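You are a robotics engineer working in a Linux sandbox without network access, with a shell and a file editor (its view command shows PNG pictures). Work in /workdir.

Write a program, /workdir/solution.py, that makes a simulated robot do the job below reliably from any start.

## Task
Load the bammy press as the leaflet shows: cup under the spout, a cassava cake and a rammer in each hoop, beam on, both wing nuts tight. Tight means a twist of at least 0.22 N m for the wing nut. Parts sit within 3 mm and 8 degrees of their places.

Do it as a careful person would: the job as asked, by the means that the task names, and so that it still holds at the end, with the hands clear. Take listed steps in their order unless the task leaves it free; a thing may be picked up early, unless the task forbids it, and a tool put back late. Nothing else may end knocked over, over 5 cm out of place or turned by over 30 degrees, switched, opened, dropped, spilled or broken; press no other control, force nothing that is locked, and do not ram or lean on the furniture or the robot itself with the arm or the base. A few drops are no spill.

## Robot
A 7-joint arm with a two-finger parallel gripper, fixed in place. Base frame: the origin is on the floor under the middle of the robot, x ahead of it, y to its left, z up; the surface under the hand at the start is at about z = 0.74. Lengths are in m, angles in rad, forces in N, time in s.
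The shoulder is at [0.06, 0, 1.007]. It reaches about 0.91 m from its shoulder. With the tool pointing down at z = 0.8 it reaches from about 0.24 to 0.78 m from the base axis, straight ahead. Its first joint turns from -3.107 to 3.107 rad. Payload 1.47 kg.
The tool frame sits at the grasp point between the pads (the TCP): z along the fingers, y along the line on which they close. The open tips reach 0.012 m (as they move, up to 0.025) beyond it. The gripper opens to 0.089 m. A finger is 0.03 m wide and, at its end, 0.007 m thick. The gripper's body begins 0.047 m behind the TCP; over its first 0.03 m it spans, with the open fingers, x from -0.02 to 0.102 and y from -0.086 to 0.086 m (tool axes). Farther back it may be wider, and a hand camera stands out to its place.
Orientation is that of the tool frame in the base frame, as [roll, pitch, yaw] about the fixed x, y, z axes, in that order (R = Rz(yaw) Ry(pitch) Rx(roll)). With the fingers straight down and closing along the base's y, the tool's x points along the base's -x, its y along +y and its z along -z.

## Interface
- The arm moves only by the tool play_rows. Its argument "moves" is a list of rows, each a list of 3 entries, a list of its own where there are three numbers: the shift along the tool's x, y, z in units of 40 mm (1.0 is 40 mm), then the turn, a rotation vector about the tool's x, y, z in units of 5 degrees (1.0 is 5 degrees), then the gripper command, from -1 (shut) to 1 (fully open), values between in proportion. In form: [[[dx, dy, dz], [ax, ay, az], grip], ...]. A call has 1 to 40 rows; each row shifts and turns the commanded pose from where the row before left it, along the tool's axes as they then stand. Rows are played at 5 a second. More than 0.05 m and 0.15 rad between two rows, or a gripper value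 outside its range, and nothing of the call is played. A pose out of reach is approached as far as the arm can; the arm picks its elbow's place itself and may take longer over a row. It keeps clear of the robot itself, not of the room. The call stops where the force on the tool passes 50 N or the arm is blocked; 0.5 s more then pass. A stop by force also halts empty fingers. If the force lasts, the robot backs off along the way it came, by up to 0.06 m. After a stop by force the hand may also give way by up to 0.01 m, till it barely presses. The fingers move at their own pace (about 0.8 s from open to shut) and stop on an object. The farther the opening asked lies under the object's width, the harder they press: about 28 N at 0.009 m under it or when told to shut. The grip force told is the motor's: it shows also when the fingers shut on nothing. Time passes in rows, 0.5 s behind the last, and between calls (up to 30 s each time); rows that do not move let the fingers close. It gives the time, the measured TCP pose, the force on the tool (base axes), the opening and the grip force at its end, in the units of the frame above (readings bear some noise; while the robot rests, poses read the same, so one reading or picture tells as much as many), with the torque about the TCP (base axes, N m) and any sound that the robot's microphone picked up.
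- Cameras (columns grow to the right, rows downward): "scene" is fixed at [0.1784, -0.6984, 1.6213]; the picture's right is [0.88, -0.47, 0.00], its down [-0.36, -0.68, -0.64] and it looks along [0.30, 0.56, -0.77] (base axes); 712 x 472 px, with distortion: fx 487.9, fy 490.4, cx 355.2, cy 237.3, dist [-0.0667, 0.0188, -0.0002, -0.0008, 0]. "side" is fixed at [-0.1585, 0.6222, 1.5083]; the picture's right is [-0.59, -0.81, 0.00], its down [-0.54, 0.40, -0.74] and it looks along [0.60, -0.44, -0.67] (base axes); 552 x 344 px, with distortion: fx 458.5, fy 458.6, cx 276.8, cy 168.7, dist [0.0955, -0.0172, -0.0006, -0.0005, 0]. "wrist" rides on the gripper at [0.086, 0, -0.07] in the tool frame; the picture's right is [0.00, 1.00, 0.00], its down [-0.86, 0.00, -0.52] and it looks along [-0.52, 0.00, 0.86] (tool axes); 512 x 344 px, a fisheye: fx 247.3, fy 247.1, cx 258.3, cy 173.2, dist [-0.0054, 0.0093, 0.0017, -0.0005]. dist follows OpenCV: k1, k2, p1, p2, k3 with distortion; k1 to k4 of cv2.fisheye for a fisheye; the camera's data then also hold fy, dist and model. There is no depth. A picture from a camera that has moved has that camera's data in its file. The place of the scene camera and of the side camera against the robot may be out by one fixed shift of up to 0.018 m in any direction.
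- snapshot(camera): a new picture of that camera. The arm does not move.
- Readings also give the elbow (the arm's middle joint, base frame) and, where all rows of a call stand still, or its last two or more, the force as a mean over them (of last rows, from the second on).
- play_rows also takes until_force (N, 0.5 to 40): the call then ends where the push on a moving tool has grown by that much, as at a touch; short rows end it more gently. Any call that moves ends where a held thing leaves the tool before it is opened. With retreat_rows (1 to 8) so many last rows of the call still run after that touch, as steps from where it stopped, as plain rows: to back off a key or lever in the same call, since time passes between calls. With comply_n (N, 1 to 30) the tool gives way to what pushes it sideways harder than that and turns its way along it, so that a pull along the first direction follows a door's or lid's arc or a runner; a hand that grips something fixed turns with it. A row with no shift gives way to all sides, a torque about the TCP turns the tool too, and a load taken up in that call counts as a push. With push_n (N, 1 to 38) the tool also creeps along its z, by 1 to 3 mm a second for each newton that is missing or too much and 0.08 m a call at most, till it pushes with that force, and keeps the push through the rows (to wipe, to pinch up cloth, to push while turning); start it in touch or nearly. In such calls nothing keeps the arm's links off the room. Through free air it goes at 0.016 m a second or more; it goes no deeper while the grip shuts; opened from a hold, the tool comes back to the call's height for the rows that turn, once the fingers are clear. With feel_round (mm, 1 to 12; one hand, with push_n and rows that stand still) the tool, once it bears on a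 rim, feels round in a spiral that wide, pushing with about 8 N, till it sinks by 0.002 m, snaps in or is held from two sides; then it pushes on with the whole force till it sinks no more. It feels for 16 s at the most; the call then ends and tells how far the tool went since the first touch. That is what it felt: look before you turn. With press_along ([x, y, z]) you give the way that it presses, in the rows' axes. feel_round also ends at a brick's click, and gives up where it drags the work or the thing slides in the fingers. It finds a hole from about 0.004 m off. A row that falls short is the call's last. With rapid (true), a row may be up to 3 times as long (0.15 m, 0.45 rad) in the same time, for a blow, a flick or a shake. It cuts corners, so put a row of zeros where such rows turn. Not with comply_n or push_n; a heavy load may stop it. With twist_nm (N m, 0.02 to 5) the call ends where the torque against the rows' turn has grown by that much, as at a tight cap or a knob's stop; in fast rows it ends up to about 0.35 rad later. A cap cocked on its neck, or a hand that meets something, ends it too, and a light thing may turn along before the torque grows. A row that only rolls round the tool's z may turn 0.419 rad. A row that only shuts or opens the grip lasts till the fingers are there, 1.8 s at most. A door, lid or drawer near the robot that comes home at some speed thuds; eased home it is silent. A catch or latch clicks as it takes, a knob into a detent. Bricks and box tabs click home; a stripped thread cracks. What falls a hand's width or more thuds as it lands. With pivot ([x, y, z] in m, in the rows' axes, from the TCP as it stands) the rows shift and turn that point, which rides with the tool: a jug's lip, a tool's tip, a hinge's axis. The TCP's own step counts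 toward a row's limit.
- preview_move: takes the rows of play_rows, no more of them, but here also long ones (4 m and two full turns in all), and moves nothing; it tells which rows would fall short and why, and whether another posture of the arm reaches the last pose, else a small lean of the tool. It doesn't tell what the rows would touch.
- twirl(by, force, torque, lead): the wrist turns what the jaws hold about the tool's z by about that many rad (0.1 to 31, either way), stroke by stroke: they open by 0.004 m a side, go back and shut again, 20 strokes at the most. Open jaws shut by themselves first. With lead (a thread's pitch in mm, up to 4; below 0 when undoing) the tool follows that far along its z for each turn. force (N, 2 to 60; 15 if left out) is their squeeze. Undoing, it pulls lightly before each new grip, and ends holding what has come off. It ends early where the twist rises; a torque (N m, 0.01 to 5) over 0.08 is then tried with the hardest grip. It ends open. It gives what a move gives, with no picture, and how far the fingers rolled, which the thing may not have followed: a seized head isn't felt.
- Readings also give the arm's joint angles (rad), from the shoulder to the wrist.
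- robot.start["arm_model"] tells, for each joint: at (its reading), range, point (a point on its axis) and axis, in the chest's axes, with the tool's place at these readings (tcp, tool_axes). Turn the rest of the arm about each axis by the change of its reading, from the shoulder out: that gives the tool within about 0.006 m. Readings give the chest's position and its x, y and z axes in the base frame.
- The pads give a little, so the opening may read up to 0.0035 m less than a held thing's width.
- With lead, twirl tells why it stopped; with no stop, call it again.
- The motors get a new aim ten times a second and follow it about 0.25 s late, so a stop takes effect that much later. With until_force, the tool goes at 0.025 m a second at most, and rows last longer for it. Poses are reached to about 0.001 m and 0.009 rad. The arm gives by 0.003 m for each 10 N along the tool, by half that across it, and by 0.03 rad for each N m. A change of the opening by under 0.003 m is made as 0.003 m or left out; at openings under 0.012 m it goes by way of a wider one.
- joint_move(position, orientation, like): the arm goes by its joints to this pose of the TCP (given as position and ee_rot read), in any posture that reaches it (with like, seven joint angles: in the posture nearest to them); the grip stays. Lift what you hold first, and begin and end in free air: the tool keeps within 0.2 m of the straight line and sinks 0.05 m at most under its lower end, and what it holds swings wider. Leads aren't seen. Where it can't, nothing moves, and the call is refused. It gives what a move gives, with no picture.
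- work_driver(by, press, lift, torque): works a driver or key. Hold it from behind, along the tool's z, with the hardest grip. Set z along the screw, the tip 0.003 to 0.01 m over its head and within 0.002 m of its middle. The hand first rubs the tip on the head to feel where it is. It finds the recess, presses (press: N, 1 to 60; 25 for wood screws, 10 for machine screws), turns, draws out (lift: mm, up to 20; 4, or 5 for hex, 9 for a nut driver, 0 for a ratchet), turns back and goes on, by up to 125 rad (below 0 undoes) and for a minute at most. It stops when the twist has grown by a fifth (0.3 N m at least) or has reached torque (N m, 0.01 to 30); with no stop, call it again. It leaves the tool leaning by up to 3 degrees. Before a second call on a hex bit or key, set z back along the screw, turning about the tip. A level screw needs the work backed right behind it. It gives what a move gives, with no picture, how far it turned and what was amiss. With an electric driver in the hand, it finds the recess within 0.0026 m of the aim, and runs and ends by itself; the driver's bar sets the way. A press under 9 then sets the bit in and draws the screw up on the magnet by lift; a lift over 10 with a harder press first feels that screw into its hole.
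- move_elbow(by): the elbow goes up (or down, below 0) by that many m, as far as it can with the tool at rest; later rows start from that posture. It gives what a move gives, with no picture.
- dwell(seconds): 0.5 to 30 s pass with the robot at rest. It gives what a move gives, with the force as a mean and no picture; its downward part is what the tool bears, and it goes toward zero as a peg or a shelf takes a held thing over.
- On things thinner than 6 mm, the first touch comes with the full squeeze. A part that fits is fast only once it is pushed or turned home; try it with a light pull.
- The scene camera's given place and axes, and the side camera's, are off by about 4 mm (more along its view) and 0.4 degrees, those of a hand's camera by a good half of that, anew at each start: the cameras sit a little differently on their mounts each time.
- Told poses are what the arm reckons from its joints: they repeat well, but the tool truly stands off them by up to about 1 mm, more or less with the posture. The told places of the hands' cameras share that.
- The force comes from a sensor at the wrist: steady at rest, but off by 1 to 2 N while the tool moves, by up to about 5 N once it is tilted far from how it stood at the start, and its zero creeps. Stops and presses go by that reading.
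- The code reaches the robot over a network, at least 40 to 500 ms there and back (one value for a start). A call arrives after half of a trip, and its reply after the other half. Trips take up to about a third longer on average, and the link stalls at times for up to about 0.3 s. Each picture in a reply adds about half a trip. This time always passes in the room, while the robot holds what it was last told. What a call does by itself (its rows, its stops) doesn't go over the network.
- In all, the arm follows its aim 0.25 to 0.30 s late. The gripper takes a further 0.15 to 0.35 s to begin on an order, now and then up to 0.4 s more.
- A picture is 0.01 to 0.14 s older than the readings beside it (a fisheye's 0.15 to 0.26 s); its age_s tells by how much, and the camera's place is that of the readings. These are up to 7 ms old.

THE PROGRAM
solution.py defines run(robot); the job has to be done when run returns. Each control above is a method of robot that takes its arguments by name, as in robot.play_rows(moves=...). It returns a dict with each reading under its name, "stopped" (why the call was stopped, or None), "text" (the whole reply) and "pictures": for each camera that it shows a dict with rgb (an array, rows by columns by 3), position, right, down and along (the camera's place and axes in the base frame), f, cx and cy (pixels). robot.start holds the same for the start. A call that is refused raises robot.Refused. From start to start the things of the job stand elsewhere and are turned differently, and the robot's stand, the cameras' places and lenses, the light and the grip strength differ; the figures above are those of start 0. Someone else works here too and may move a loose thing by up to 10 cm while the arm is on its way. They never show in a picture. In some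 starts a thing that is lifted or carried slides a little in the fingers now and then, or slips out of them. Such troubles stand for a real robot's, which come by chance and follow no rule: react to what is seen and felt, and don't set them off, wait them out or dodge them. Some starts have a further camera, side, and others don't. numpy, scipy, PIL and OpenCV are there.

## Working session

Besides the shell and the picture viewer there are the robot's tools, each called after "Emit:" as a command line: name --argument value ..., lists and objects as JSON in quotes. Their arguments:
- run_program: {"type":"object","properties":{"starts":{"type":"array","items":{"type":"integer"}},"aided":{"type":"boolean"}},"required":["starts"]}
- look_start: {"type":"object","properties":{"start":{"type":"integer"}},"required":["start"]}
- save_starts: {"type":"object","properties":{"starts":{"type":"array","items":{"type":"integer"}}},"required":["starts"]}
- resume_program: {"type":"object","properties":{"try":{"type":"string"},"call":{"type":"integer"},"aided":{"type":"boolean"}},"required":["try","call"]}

Start 0 reads:
clock: 0.0
position: [0.3829, 0.1671, 1.1021]
ee_rot: [3.141, 0.0, -3.14]
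wrist_force: [0.0, 0.0, 0.0]
torque: [0.0, 0.0, 0.0]
width: 0.0889
finger_force: 0.1
joint angles: [1.154, -0.454, -0.513, 2.025, -0.218, 1.52, -2.447]
elbow: [0.0479, -0.0899, 1.29]
chest position: [-0.0, -0.0, 1.0069]
chest axes: [[1.0, 0.0004, 0.0], [-0.0004, 1.0, 0.0], [0.0, 0.0, 1.0]]
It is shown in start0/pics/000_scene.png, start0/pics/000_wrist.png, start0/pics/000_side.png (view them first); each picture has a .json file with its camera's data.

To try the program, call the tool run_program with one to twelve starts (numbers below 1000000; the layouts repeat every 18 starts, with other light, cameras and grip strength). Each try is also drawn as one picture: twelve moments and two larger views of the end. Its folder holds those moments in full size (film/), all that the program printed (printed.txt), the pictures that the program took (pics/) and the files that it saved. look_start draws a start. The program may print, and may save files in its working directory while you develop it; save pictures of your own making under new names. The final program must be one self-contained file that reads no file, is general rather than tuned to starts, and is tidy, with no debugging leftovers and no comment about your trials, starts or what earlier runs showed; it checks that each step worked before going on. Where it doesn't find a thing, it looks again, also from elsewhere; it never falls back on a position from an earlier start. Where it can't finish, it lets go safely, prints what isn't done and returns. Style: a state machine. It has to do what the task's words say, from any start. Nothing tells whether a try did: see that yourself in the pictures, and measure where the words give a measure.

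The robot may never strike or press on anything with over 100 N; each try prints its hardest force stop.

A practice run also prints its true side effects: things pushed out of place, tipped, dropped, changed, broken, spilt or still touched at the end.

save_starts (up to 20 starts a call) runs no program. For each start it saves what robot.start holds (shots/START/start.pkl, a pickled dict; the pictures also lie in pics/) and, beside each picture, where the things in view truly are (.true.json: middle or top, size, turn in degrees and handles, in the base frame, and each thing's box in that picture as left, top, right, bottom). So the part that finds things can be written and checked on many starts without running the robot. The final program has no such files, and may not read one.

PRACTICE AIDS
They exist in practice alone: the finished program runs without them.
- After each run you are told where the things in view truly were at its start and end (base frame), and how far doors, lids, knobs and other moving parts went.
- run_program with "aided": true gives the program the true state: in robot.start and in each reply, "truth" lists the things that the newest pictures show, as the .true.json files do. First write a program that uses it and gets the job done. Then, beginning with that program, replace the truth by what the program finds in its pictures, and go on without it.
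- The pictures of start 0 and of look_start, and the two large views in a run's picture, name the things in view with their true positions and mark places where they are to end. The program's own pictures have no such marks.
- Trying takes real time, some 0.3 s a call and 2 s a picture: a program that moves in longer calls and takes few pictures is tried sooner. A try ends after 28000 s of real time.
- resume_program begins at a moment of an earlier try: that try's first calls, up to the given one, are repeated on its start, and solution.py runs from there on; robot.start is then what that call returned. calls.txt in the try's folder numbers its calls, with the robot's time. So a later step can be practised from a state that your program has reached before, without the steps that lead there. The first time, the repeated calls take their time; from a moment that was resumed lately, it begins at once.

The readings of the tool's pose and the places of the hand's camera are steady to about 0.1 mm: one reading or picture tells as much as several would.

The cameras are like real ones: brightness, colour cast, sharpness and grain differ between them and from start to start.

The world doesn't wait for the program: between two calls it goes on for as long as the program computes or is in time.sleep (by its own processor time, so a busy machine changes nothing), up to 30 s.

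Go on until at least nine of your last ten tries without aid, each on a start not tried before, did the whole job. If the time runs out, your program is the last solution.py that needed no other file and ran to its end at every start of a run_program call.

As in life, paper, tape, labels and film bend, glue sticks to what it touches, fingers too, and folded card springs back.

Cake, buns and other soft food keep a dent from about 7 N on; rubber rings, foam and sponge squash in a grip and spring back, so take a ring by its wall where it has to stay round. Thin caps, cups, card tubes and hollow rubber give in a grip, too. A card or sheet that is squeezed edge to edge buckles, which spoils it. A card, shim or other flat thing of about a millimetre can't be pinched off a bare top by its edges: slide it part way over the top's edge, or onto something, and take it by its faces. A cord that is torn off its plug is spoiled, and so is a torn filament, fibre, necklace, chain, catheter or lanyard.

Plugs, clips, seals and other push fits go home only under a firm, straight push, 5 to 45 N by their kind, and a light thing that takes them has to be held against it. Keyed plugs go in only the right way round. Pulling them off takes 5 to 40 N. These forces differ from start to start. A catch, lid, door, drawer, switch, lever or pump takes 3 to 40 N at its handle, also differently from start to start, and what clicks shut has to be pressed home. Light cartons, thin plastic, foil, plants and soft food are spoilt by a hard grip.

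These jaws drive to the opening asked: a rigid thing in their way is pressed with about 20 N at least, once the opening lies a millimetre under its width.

```bash
cd /workdir; ls -laR . | head -50; nproc; free -g; python3 -c "import numpy, scipy, cv2, PIL; print(numpy.__version__, scipy.__version__, cv2.__version__, PIL.__version__)"; for f in start0/pics/*.json; do echo $f; cat $f; echo; done
```

```text
.:
total 16
drwxr-xr-x  4 agent agent 4096 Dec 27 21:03 .
drwxr-xr-x 22 root  root  4096 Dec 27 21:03 ..
drwxr-xr-x  2 agent agent 4096 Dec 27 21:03 pics
drwxr-xr-x  3 agent agent 4096 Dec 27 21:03 start0

./pics:
total 8
drwxr-xr-x 2 agent agent 4096 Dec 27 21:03 .
drwxr-xr-x 4 agent agent 4096 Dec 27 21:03 ..

./start0:
total 12
drwxr-xr-x 3 agent agent 4096 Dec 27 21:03 .
drwxr-xr-x 4 agent agent 4096 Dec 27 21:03 ..
drwxr-xr-x 2 agent agent 4096 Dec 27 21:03 pics

./start0/pics:
total 1024
drwxr-xr-x 2 agent agent   4096 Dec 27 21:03 .
drwxr-xr-x 3 agent agent   4096 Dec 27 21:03 ..
-rw-r--r-- 1 agent agent    279 Jan  1  1970 000_scene.json
-rw-r--r-- 1 agent agent 469614 Jan  1  1970 000_scene.png
-rw-r--r-- 1 agent agent    279 Jan  1  1970 000_side.json
-rw-r--r-- 1 agent agent 256330 Jan  1  1970 000_side.png
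-rw-r--r-- 1 agent agent    270 Jan  1  1970 000_wrist.json
-rw-r--r-- 1 agent agent 297587 Jan  1  1970 000_wrist.png
2
               total        used        free      shared  buff/cache   available
Mem:               3           0           3           0           0           3
Swap:              0           0           0
2.3.5 1.16.1 4.12.0 12.3.0
start0/pics/000_scene.json
{"position": [0.1784, -0.6984, 1.6213], "right": [0.8818, -0.4717, 0.0], "down": [-0.3624, -0.6774, -0.6401], "along": [0.3019, 0.5645, -0.7683], "f": 487.9, "cx": 355.2, "cy": 237.3, "fy": 490.4, "dist": [-0.0667, 0.0188, -0.0002, -0.0008, 0], "model": "radial", "age_s": 0.039}
start0/pics/000_side.json
{"position": [-0.1585, 0.6222, 1.5083], "right": [-0.5918, -0.8061, 0.0], "down": [-0.5379, 0.395, -0.7447], "along": [0.6003, -0.4408, -0.6673], "f": 458.5, "cx": 276.8, "cy": 168.7, "fy": 458.6, "dist": [0.0955, -0.0172, -0.0006, -0.0005, 0], "model": "radial", "age_s": 0.024}
start0/pics/000_wrist.json
{"position": [0.2959, 0.1678, 1.1715], "right": [0.0, 1.0, -0.0001], "down": [0.8556, 0.0001, 0.5176], "along": [0.5176, -0.0001, -0.8556], "f": 247.3, "cx": 258.3, "cy": 173.2, "fy": 247.1, "dist": [-0.0054, 0.0093, 0.0017, -0.0005], "model": "fisheye", "age_s": 0.236}
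```

View /workdir/start0/pics/000_scene.png

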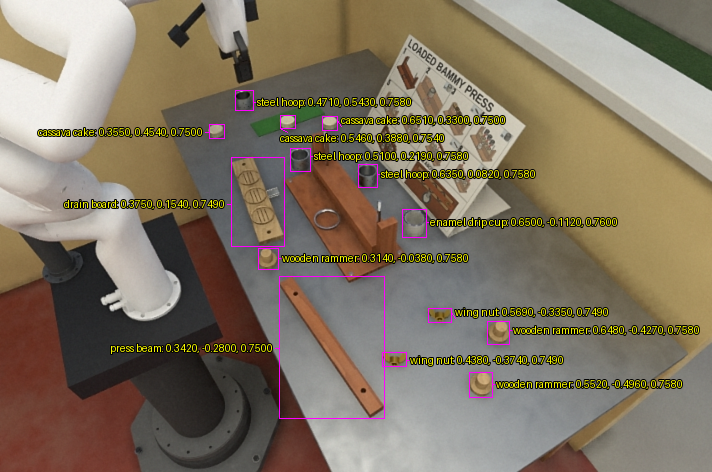

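View /workdir/start0/pics/000_wrist.png

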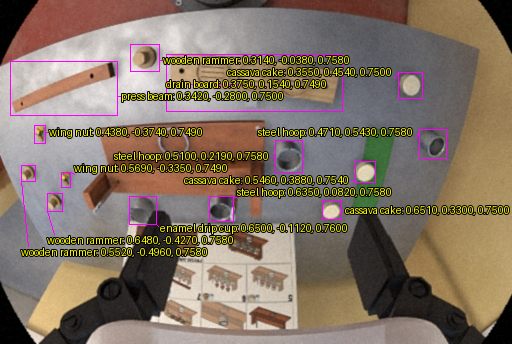

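View /workdir/start0/pics/000_side.png

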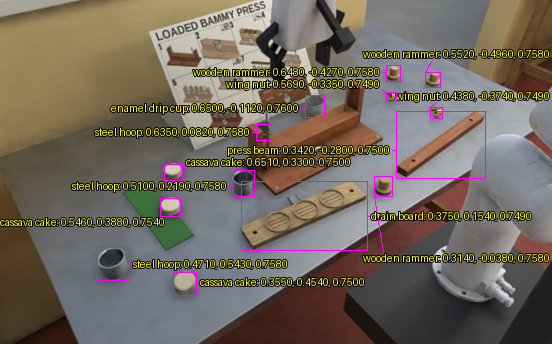

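Emit:
save_starts --starts '[0,1,2,3,4,5,6,7,8,9,10,11,12,13,14,15,16,17]'

```text
shots/0: start.pkl, pics/000_scene.true.json, pics/000_wrist.true.json, pics/000_side.true.json
shots/1: start.pkl, pics/000_scene.true.json, pics/000_wrist.true.json, pics/000_side.true.json
shots/2: start.pkl, pics/000_scene.true.json, pics/000_wrist.true.json, pics/000_side.true.json
shots/3: start.pkl, pics/000_scene.true.json, pics/000_wrist.true.json, pics/000_side.true.json
shots/4: start.pkl, pics/000_scene.true.json, pics/000_wrist.true.json, pics/000_side.true.json
shots/5: start.pkl, pics/000_scene.true.json, pics/000_wrist.true.json, pics/000_side.true.json
shots/6: start.pkl, pics/000_scene.true.json, pics/000_wrist.true.json, pics/000_side.true.json
shots/7: start.pkl, pics/000_scene.true.json, pics/000_wrist.true.json, pics/000_side.true.json
shots/8: start.pkl, pics/000_scene.true.json, pics/000_wrist.true.json, pics/000_side.true.json
shots/9: start.pkl, pics/000_scene.true.json, pics/000_wrist.true.json, pics/000_side.true.json
shots/10: start.pkl, pics/000_scene.true.json, pics/000_wrist.true.json, pics/000_side.true.json
shots/11: start.pkl, pics/000_scene.true.json, pics/000_wrist.true.json, pics/000_side.true.json
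shots/12: start.pkl, pics/000_scene.true.json, pics/000_wrist.true.json, pics/000_side.true.json
shots/13: start.pkl, pics/000_scene.true.json, pics/000_wrist.true.json, pics/000_side.true.json
shots/14: start.pkl, pics/000_scene.true.json, pics/000_wrist.true.json, pics/000_side.true.json
shots/15: start.pkl, pics/000_scene.true.json, pics/000_wrist.true.json, pics/000_side.true.json
shots/16: start.pkl, pics/000_scene.true.json, pics/000_wrist.true.json, pics/000_side.true.json
shots/17: start.pkl, pics/000_scene.true.json, pics/000_wrist.true.json, pics/000_side.true.json
```

```bash
cd /workdir; ls -la shots/0 shots/0/pics; cat shots/0/pics/000_scene.true.json; echo; python3 -c "
import pickle
d=pickle.load(open('shots/0/start.pkl','rb'))
for k,v in d.items():
    if k=='pictures':
        for c,p in v.items(): print(c,{a:(b.shape if hasattr(b,'shape') else b) for a,b in p.items()})
    else: print(k,v)
"
```

```text
shots/0:
total 2076
drwxr-xr-x  3 agent agent    4096 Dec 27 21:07 .
drwxr-xr-x 20 agent agent    4096 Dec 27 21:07 ..
drwxr-xr-x  2 agent agent    4096 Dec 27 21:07 pics
-rw-r--r--  1 agent agent 2109608 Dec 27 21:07 start.pkl

shots/0/pics:
total 1008
drwxr-xr-x 2 agent agent   4096 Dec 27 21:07 .
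drwxr-xr-x 3 agent agent   4096 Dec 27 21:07 ..
-rw-r--r-- 1 agent agent    279 Jan  1  1970 000_scene.json
-rw-r--r-- 1 agent agent 466118 Jan  1  1970 000_scene.png
-rw-r--r-- 1 agent agent   2425 Jan  1  1970 000_scene.true.json
-rw-r--r-- 1 agent agent    279 Jan  1  1970 000_side.json
-rw-r--r-- 1 agent agent 239598 Jan  1  1970 000_side.png
-rw-r--r-- 1 agent agent   2419 Jan  1  1970 000_side.true.json
-rw-r--r-- 1 agent agent    270 Jan  1  1970 000_wrist.json
-rw-r--r-- 1 agent agent 288568 Jan  1  1970 000_wrist.png
-rw-r--r-- 1 agent agent   2411 Jan  1  1970 000_wrist.true.json
{"time_s": 0.0, "things": [{"name": "enamel drip cup", "centre": [0.65, -0.112, 0.76], "size": [0.051, 0.051, 0.04], "yaw": -14.0, "tilt": 0, "foot_top_z": [0.74, 0.78], "box": [402, 209, 426, 237]}, {"name": "drain board", "centre": [0.375, 0.154, 0.749], "size": [0.29, 0.087, 0.019], "yaw": 83.0, "tilt": 0, "foot_top_z": [0.74, 0.759], "box": [231, 157, 284, 246]}, {"name": "press beam", "centre": [0.342, -0.28, 0.75], "size": [0.336, 0.03, 0.02], "yaw": -85.0, "tilt": 0, "foot_top_z": [0.74, 0.76], "box": [279, 276, 384, 418]}, {"name": "steel hoop", "centre": [0.635, 0.082, 0.758], "size": [0.049, 0.049, 0.036], "yaw": 93.0, "tilt": 0, "foot_top_z": [0.74, 0.776], "box": [358, 164, 377, 187]}, {"name": "cassava cake", "centre": [0.355, 0.454, 0.75], "size": [0.041, 0.041, 0.02], "yaw": 116.0, "tilt": 0, "foot_top_z": [0.74, 0.76], "box": [209, 124, 224, 138]}, {"name": "wooden rammer", "centre": [0.314, -0.038, 0.758], "size": [0.041, 0.041, 0.036], "yaw": -180.0, "tilt": 0, "foot_top_z": [0.74, 0.776], "box": [258, 248, 278, 269]}, {"name": "steel hoop", "centre": [0.471, 0.543, 0.758], "size": [0.049, 0.049, 0.036], "yaw": 100.0, "tilt": 0, "foot_top_z": [0.74, 0.776], "box": [235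, 90, 253, 110]}, {"name": "cassava cake", "centre": [0.651, 0.33, 0.75], "size": [0.041, 0.041, 0.02], "yaw": 82.0, "tilt": 0, "foot_top_z": [0.74, 0.76], "box": [322, 116, 337, 130]}, {"name": "wooden rammer", "centre": [0.648, -0.427, 0.758], "size": [0.041, 0.041, 0.036], "yaw": 45.0, "tilt": 0, "foot_top_z": [0.74, 0.776], "box": [487, 321, 509, 344]}, {"name": "steel hoop", "centre": [0.51, 0.219, 0.758], "size": [0.049, 0.049, 0.036], "yaw": -159.0, "tilt": 0, "foot_top_z": [0.74, 0.776], "box": [290, 148, 310, 171]}, {"name": "cassava cake", "centre": [0.546, 0.388, 0.754], "size": [0.041, 0.041, 0.02], "yaw": 27.0, "tilt": 0, "foot_top_z": [0.744, 0.764], "box": [280, 115, 295, 128]}, {"name": "wooden rammer", "centre": [0.552, -0.496, 0.758], "size": [0.041, 0.041, 0.036], "yaw": 163.0, "tilt": 0, "foot_top_z": [0.74, 0.776], "box": [469, 372, 492, 397]}, {"name": "wing nut", "centre": [0.438, -0.374, 0.749], "size": [0.046, 0.019, 0.023], "yaw": 147.0, "tilt": 90, "foot_top_z": [0.74, 0.759], "box": [382, 352, 406, 366]}, {"name": "wing nut", "centre": [0.569, -0.335, 0.749], "size": [0.046, 0.019, 0.023], "yaw": 147.0, "tilt": 90, "foot_top_z": [0.74, 0.759], "box": [428, 308, 451, 322]}]}
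stopped None
text clock: 0.0
position: [0.3829, 0.1671, 1.1021]
ee_rot: [3.141, 0.0, -3.14]
wrist_force: [0.0, 0.0, 0.0]
torque: [0.0, 0.0, 0.0]
width: 0.0889
finger_force: 0.1
joint angles: [1.154, -0.454, -0.513, 2.025, -0.218, 1.52, -2.447]
elbow: [0.0479, -0.0899, 1.29]
chest position: [-0.0, -0.0, 1.0069]
chest axes: [[1.0, 0.0004, 0.0], [-0.0004, 1.0, 0.0], [0.0, 0.0, 1.0]]
clock 0.0
position [0.3829, 0.1671, 1.1021]
ee_rot [3.141, 0.0, -3.14]
wrist_force [0.0, 0.0, 0.0]
torque [0.0, 0.0, 0.0]
width 0.0889
finger_force 0.1
joint angles [1.154, -0.454, -0.513, 2.025, -0.218, 1.52, -2.447]
elbow [0.0479, -0.0899, 1.29]
chest position [-0.0, -0.0, 1.0069]
chest axes [[1.0, 0.0004, 0.0], [-0.0004, 1.0, 0.0], [0.0, 0.0, 1.0]]
scene {'position': (3,), 'right': (3,), 'down': (3,), 'along': (3,), 'f': 487.9, 'cx': 355.2, 'cy': 237.3, 'fy': 490.4, 'dist': (5,), 'model': 'radial', 'age_s': 0.039, 'rgb': (472, 712, 3)}
wrist {'position': (3,), 'right': (3,), 'down': (3,), 'along': (3,), 'f': 247.3, 'cx': 258.3, 'cy': 173.2, 'fy': 247.1, 'dist': (4,), 'model': 'fisheye', 'age_s': 0.236, 'rgb': (344, 512, 3)}
side {'position': (3,), 'right': (3,), 'down': (3,), 'along': (3,), 'f': 458.5, 'cx': 276.8, 'cy': 168.7, 'fy': 458.6, 'dist': (5,), 'model': 'radial', 'age_s': 0.024, 'rgb': (344, 552, 3)}
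arm_model {'at': [1.15349, -0.45396, -0.51365, 2.02388, -0.21782, 1.52088, -2.44695], 'range': [[-3.05433, 3.05433], [-2.02458, 2.05949], [-3.05433, 3.05433], [-0.05236, 3.15905], [-3.05433, 3.05433], [-1.65806, 3.10669], [-3.05433, 3.05433]], 'point': [[0.06, 0.0, 0.0], [0.06, 0.0, 0.0], [0.0079, -0.1175, 0.2633], [0.0482, -0.0904, 0.2834], [0.3245, 0.1184, 0.3418], [0.3245, 0.1184, 0.3418], [0.3828, 0.167, 0.2448]], 'axis': [[0.0, 0.0, 1.0], [-0.9142, 0.4053, 0.0], [-0.1777, -0.4009, 0.8987], [-0.6172, 0.7567, 0.2155], [0.7669, 0.6398, -0.05], [-0.6406, 0.7679, -0.0004], [0.0002, -0.0004, -1.0]], 'slides': [False, False, False, False, False, False, False], 'tcp': [0.3829, 0.1669, 0.095], 'tool_axes': [[-1.0, -0.0006, -0.0002], [-0.0006, 1.0, -0.0004], [0.0002, -0.0004, -1.0]]}
```

```bash
cd /workdir; mkdir -p v; cat > tools.py <<'E'
import cv2, numpy as np, json, pickle, glob
def crop(path, box, k, out):
    im=cv2.imread(path); l,t,r,b=box
    cv2.imwrite(out, cv2.resize(im[t:b,l:r],None,fx=k,fy=k,interpolation=cv2.INTER_CUBIC))
def montage(paths, cols, out, k=1):
    ims=[cv2.imread(p) if isinstance(p,str) else p for p in paths]
    h=max(i.shape[0] for i in ims); w=max(i.shape[1] for i in ims)
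    rows=(len(ims)+cols-1)//cols
    M=np.zeros((rows*h,cols*w,3),np.uint8)
    for n,i in enumerate(ims):
        M[(n//cols)*h:(n//cols)*h+i.shape[0],(n%cols)*w:(n%cols)*w+i.shape[1]]=i
    if k!=1: M=cv2.resize(M,None,fx=k,fy=k,interpolation=cv2.INTER_CUBIC if k>1 else cv2.INTER_AREA)
    cv2.imwrite(out,M)
E
python3 -c "
from tools import *
crop('shots/0/pics/000_scene.png',(180,20,560,300),4,'v/a.png')
montage([f'shots/{i}/pics/000_scene.png' for i in range(9)],3,'v/b.png',0.9)
montage([f'shots/{i}/pics/000_scene.png' for i in range(9,18)],3,'v/c.png',0.9)
"
```

```text
(no output)
```

View /workdir/v/a.png

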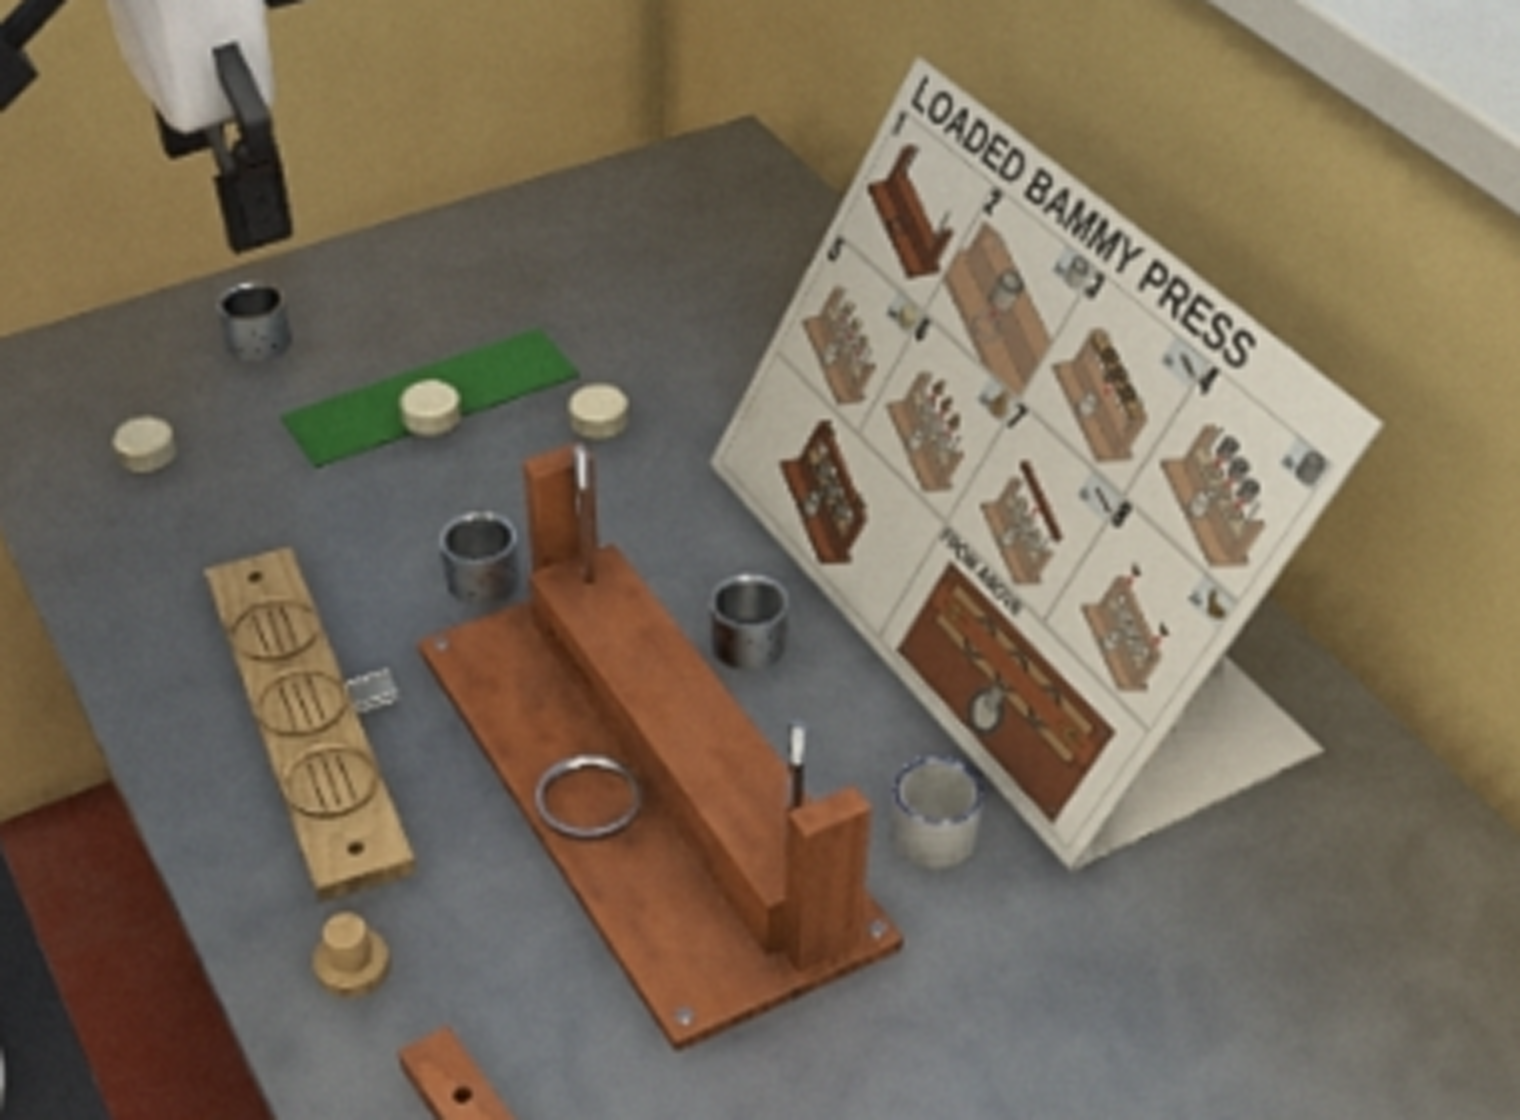

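View /workdir/v/b.png

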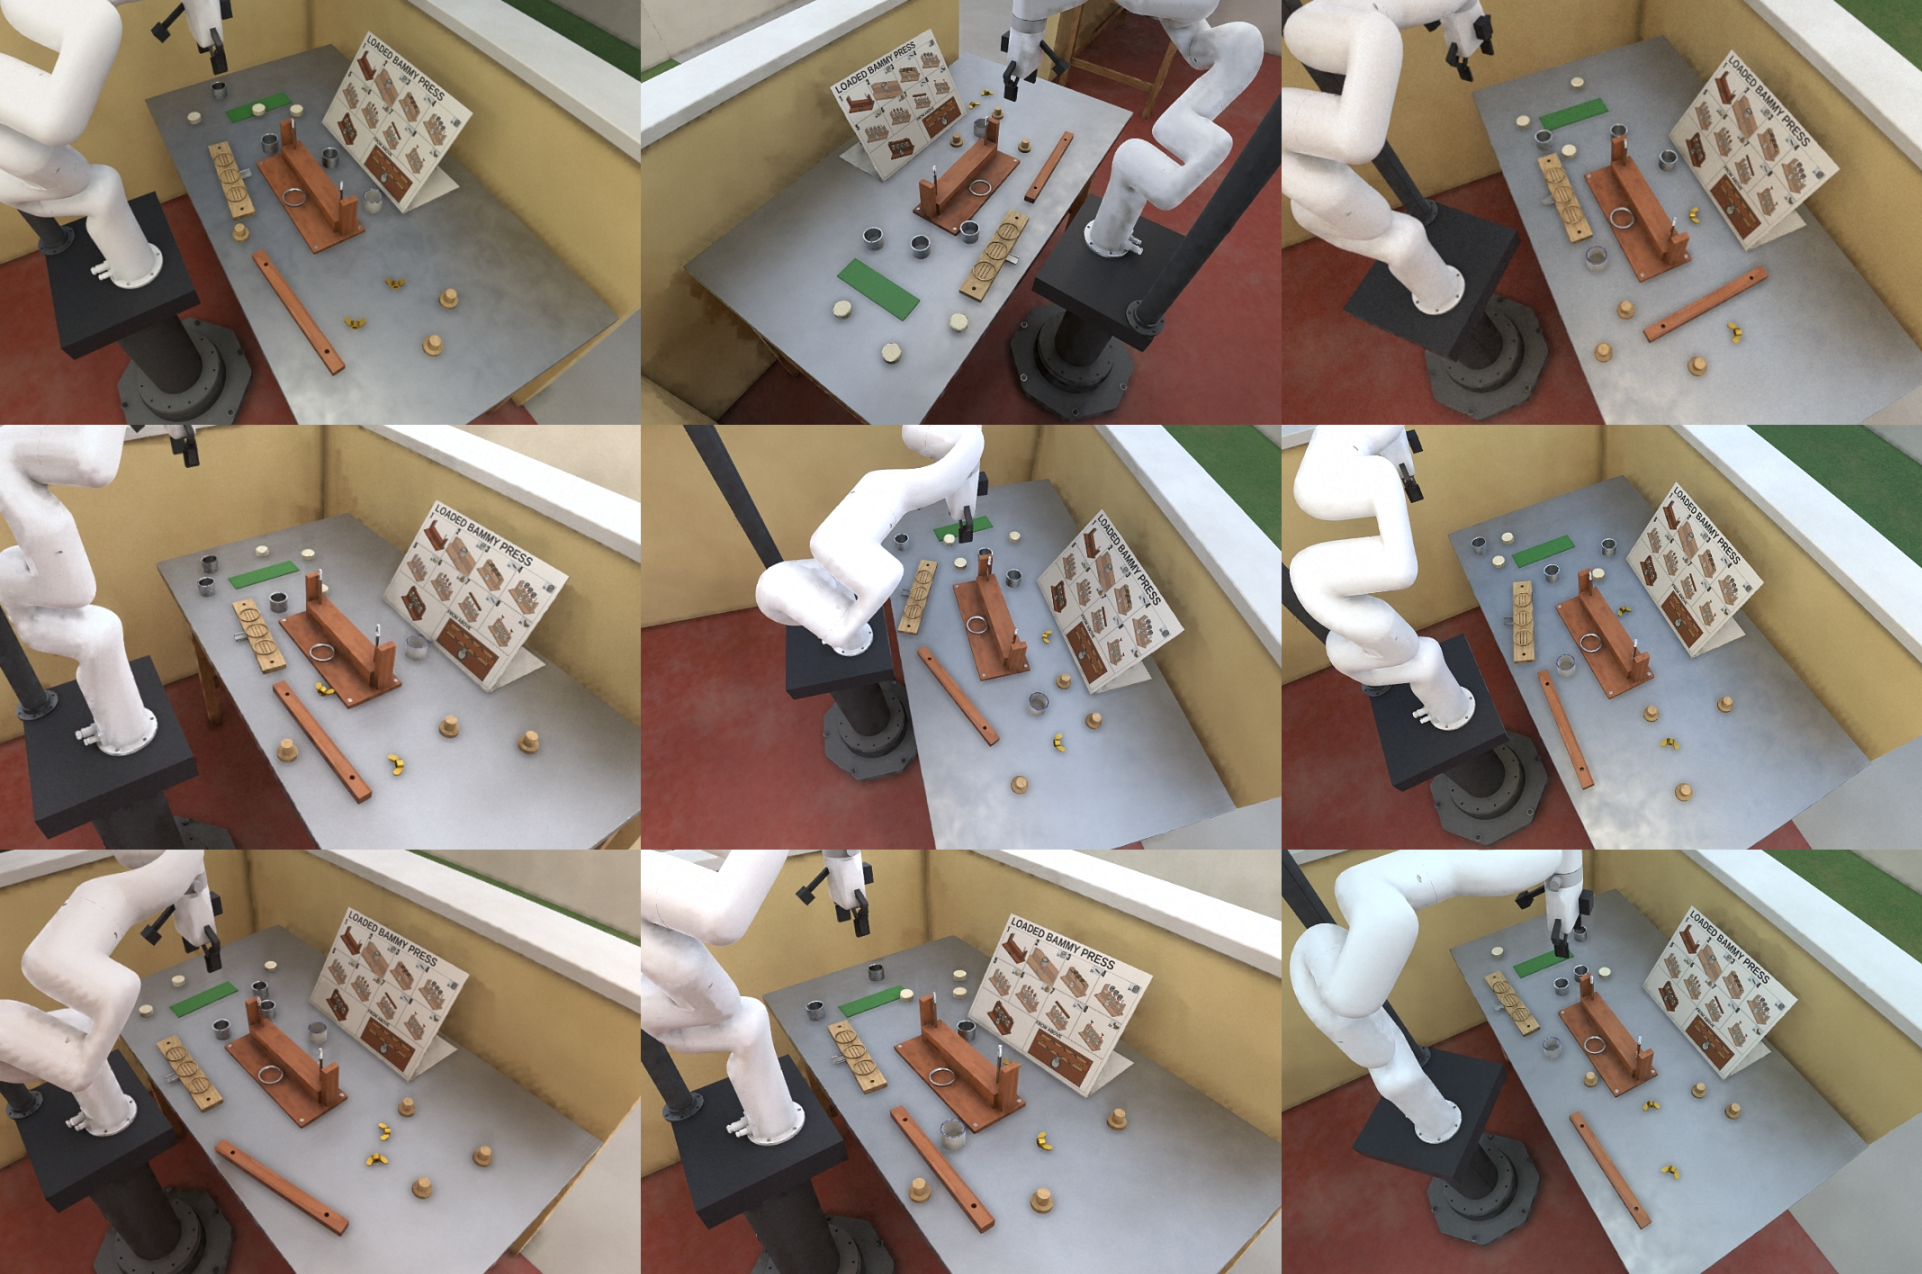

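View /workdir/v/c.png

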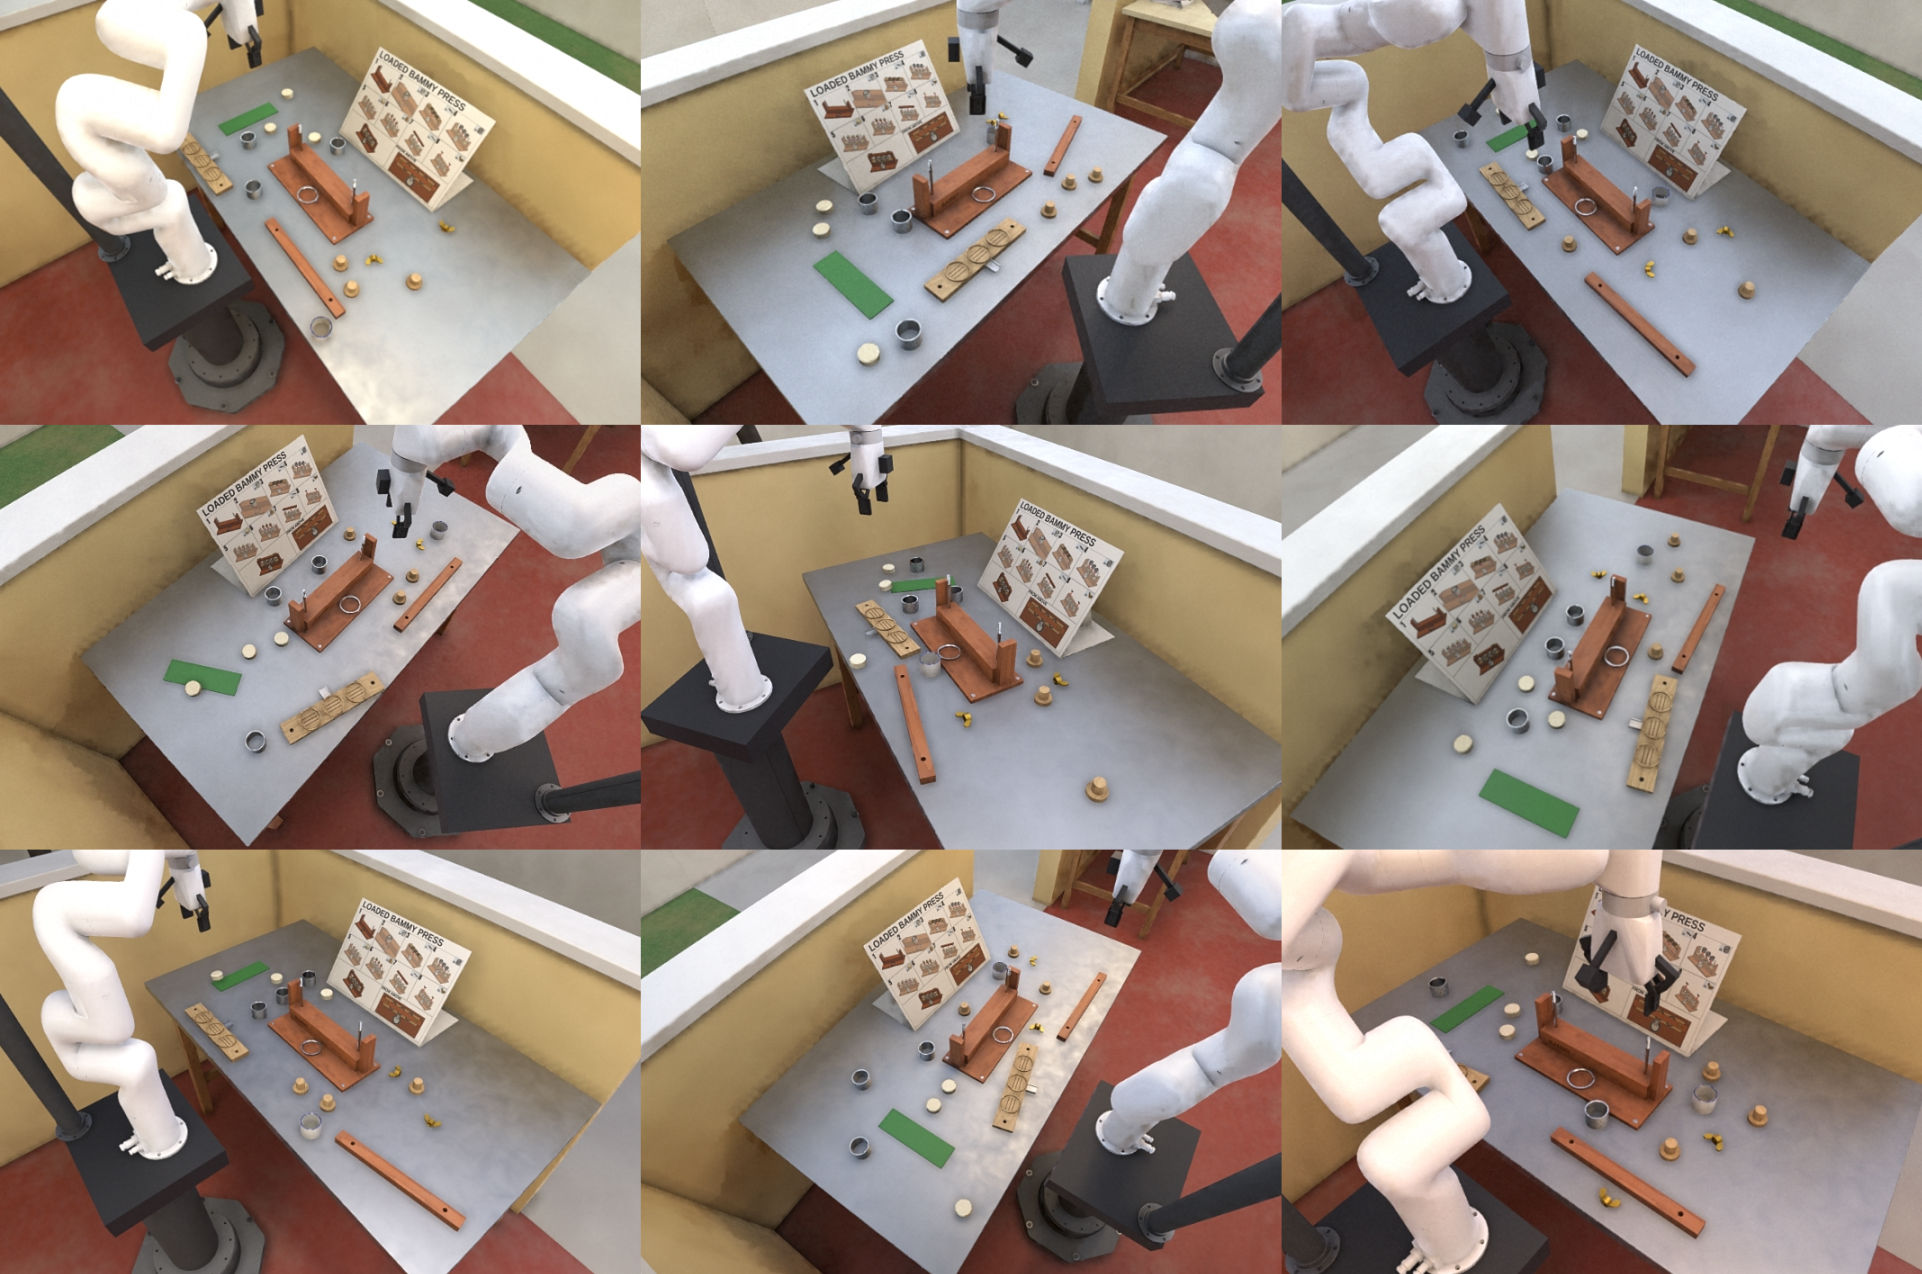

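```bash
cd /workdir; python3 -c "
import json,glob,pickle
for i in range(18):
    d=pickle.load(open(f'shots/{i}/start.pkl','rb'))
    print('==',i,d['position'],d['ee_rot'],d['joint angles'],[k for k in ('scene','wrist','side') if k in d], d['wrist']['f'],d['wrist']['cx'],d['wrist']['cy'],d['wrist']['rgb'].shape,d['chest position'])
    T={}
    for f in glob.glob(f'shots/{i}/pics/*.true.json'):
        for t in json.load(open(f))['things']:
            T[(t['name'],tuple(t['centre']))]=t
    for k in sorted(T):
        t=T[k]
        if i<2 or t['name'] in('wing nut','drain board','press beam') or t['tilt']: print('  ',t['name'],t['centre'],t['size'],t['yaw'],t['tilt'],t['foot_top_z'],{a:b for a,b in t.items() if a not in('name','centre','size','yaw','tilt','foot_top_z','box')})
    print('  n',len(T))
"; python3 -c "
from tools import *
montage([f'shots/{i}/pics/000_wrist.png' for i in range(12)],3,'v/b.png',1.2)"
```

```text
Traceback (most recent call last):
  File "<string>", line 5, in <module>
    print('==',i,d['position'],d['ee_rot'],d['joint angles'],[k for k in ('scene','wrist','side') if k in d], d['wrist']['f'],d['wrist']['cx'],d['wrist']['cy'],d['wrist']['rgb'].shape,d['chest position'])
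                                                                                                              ~^^^^^^^^^
KeyError: 'wrist'
```

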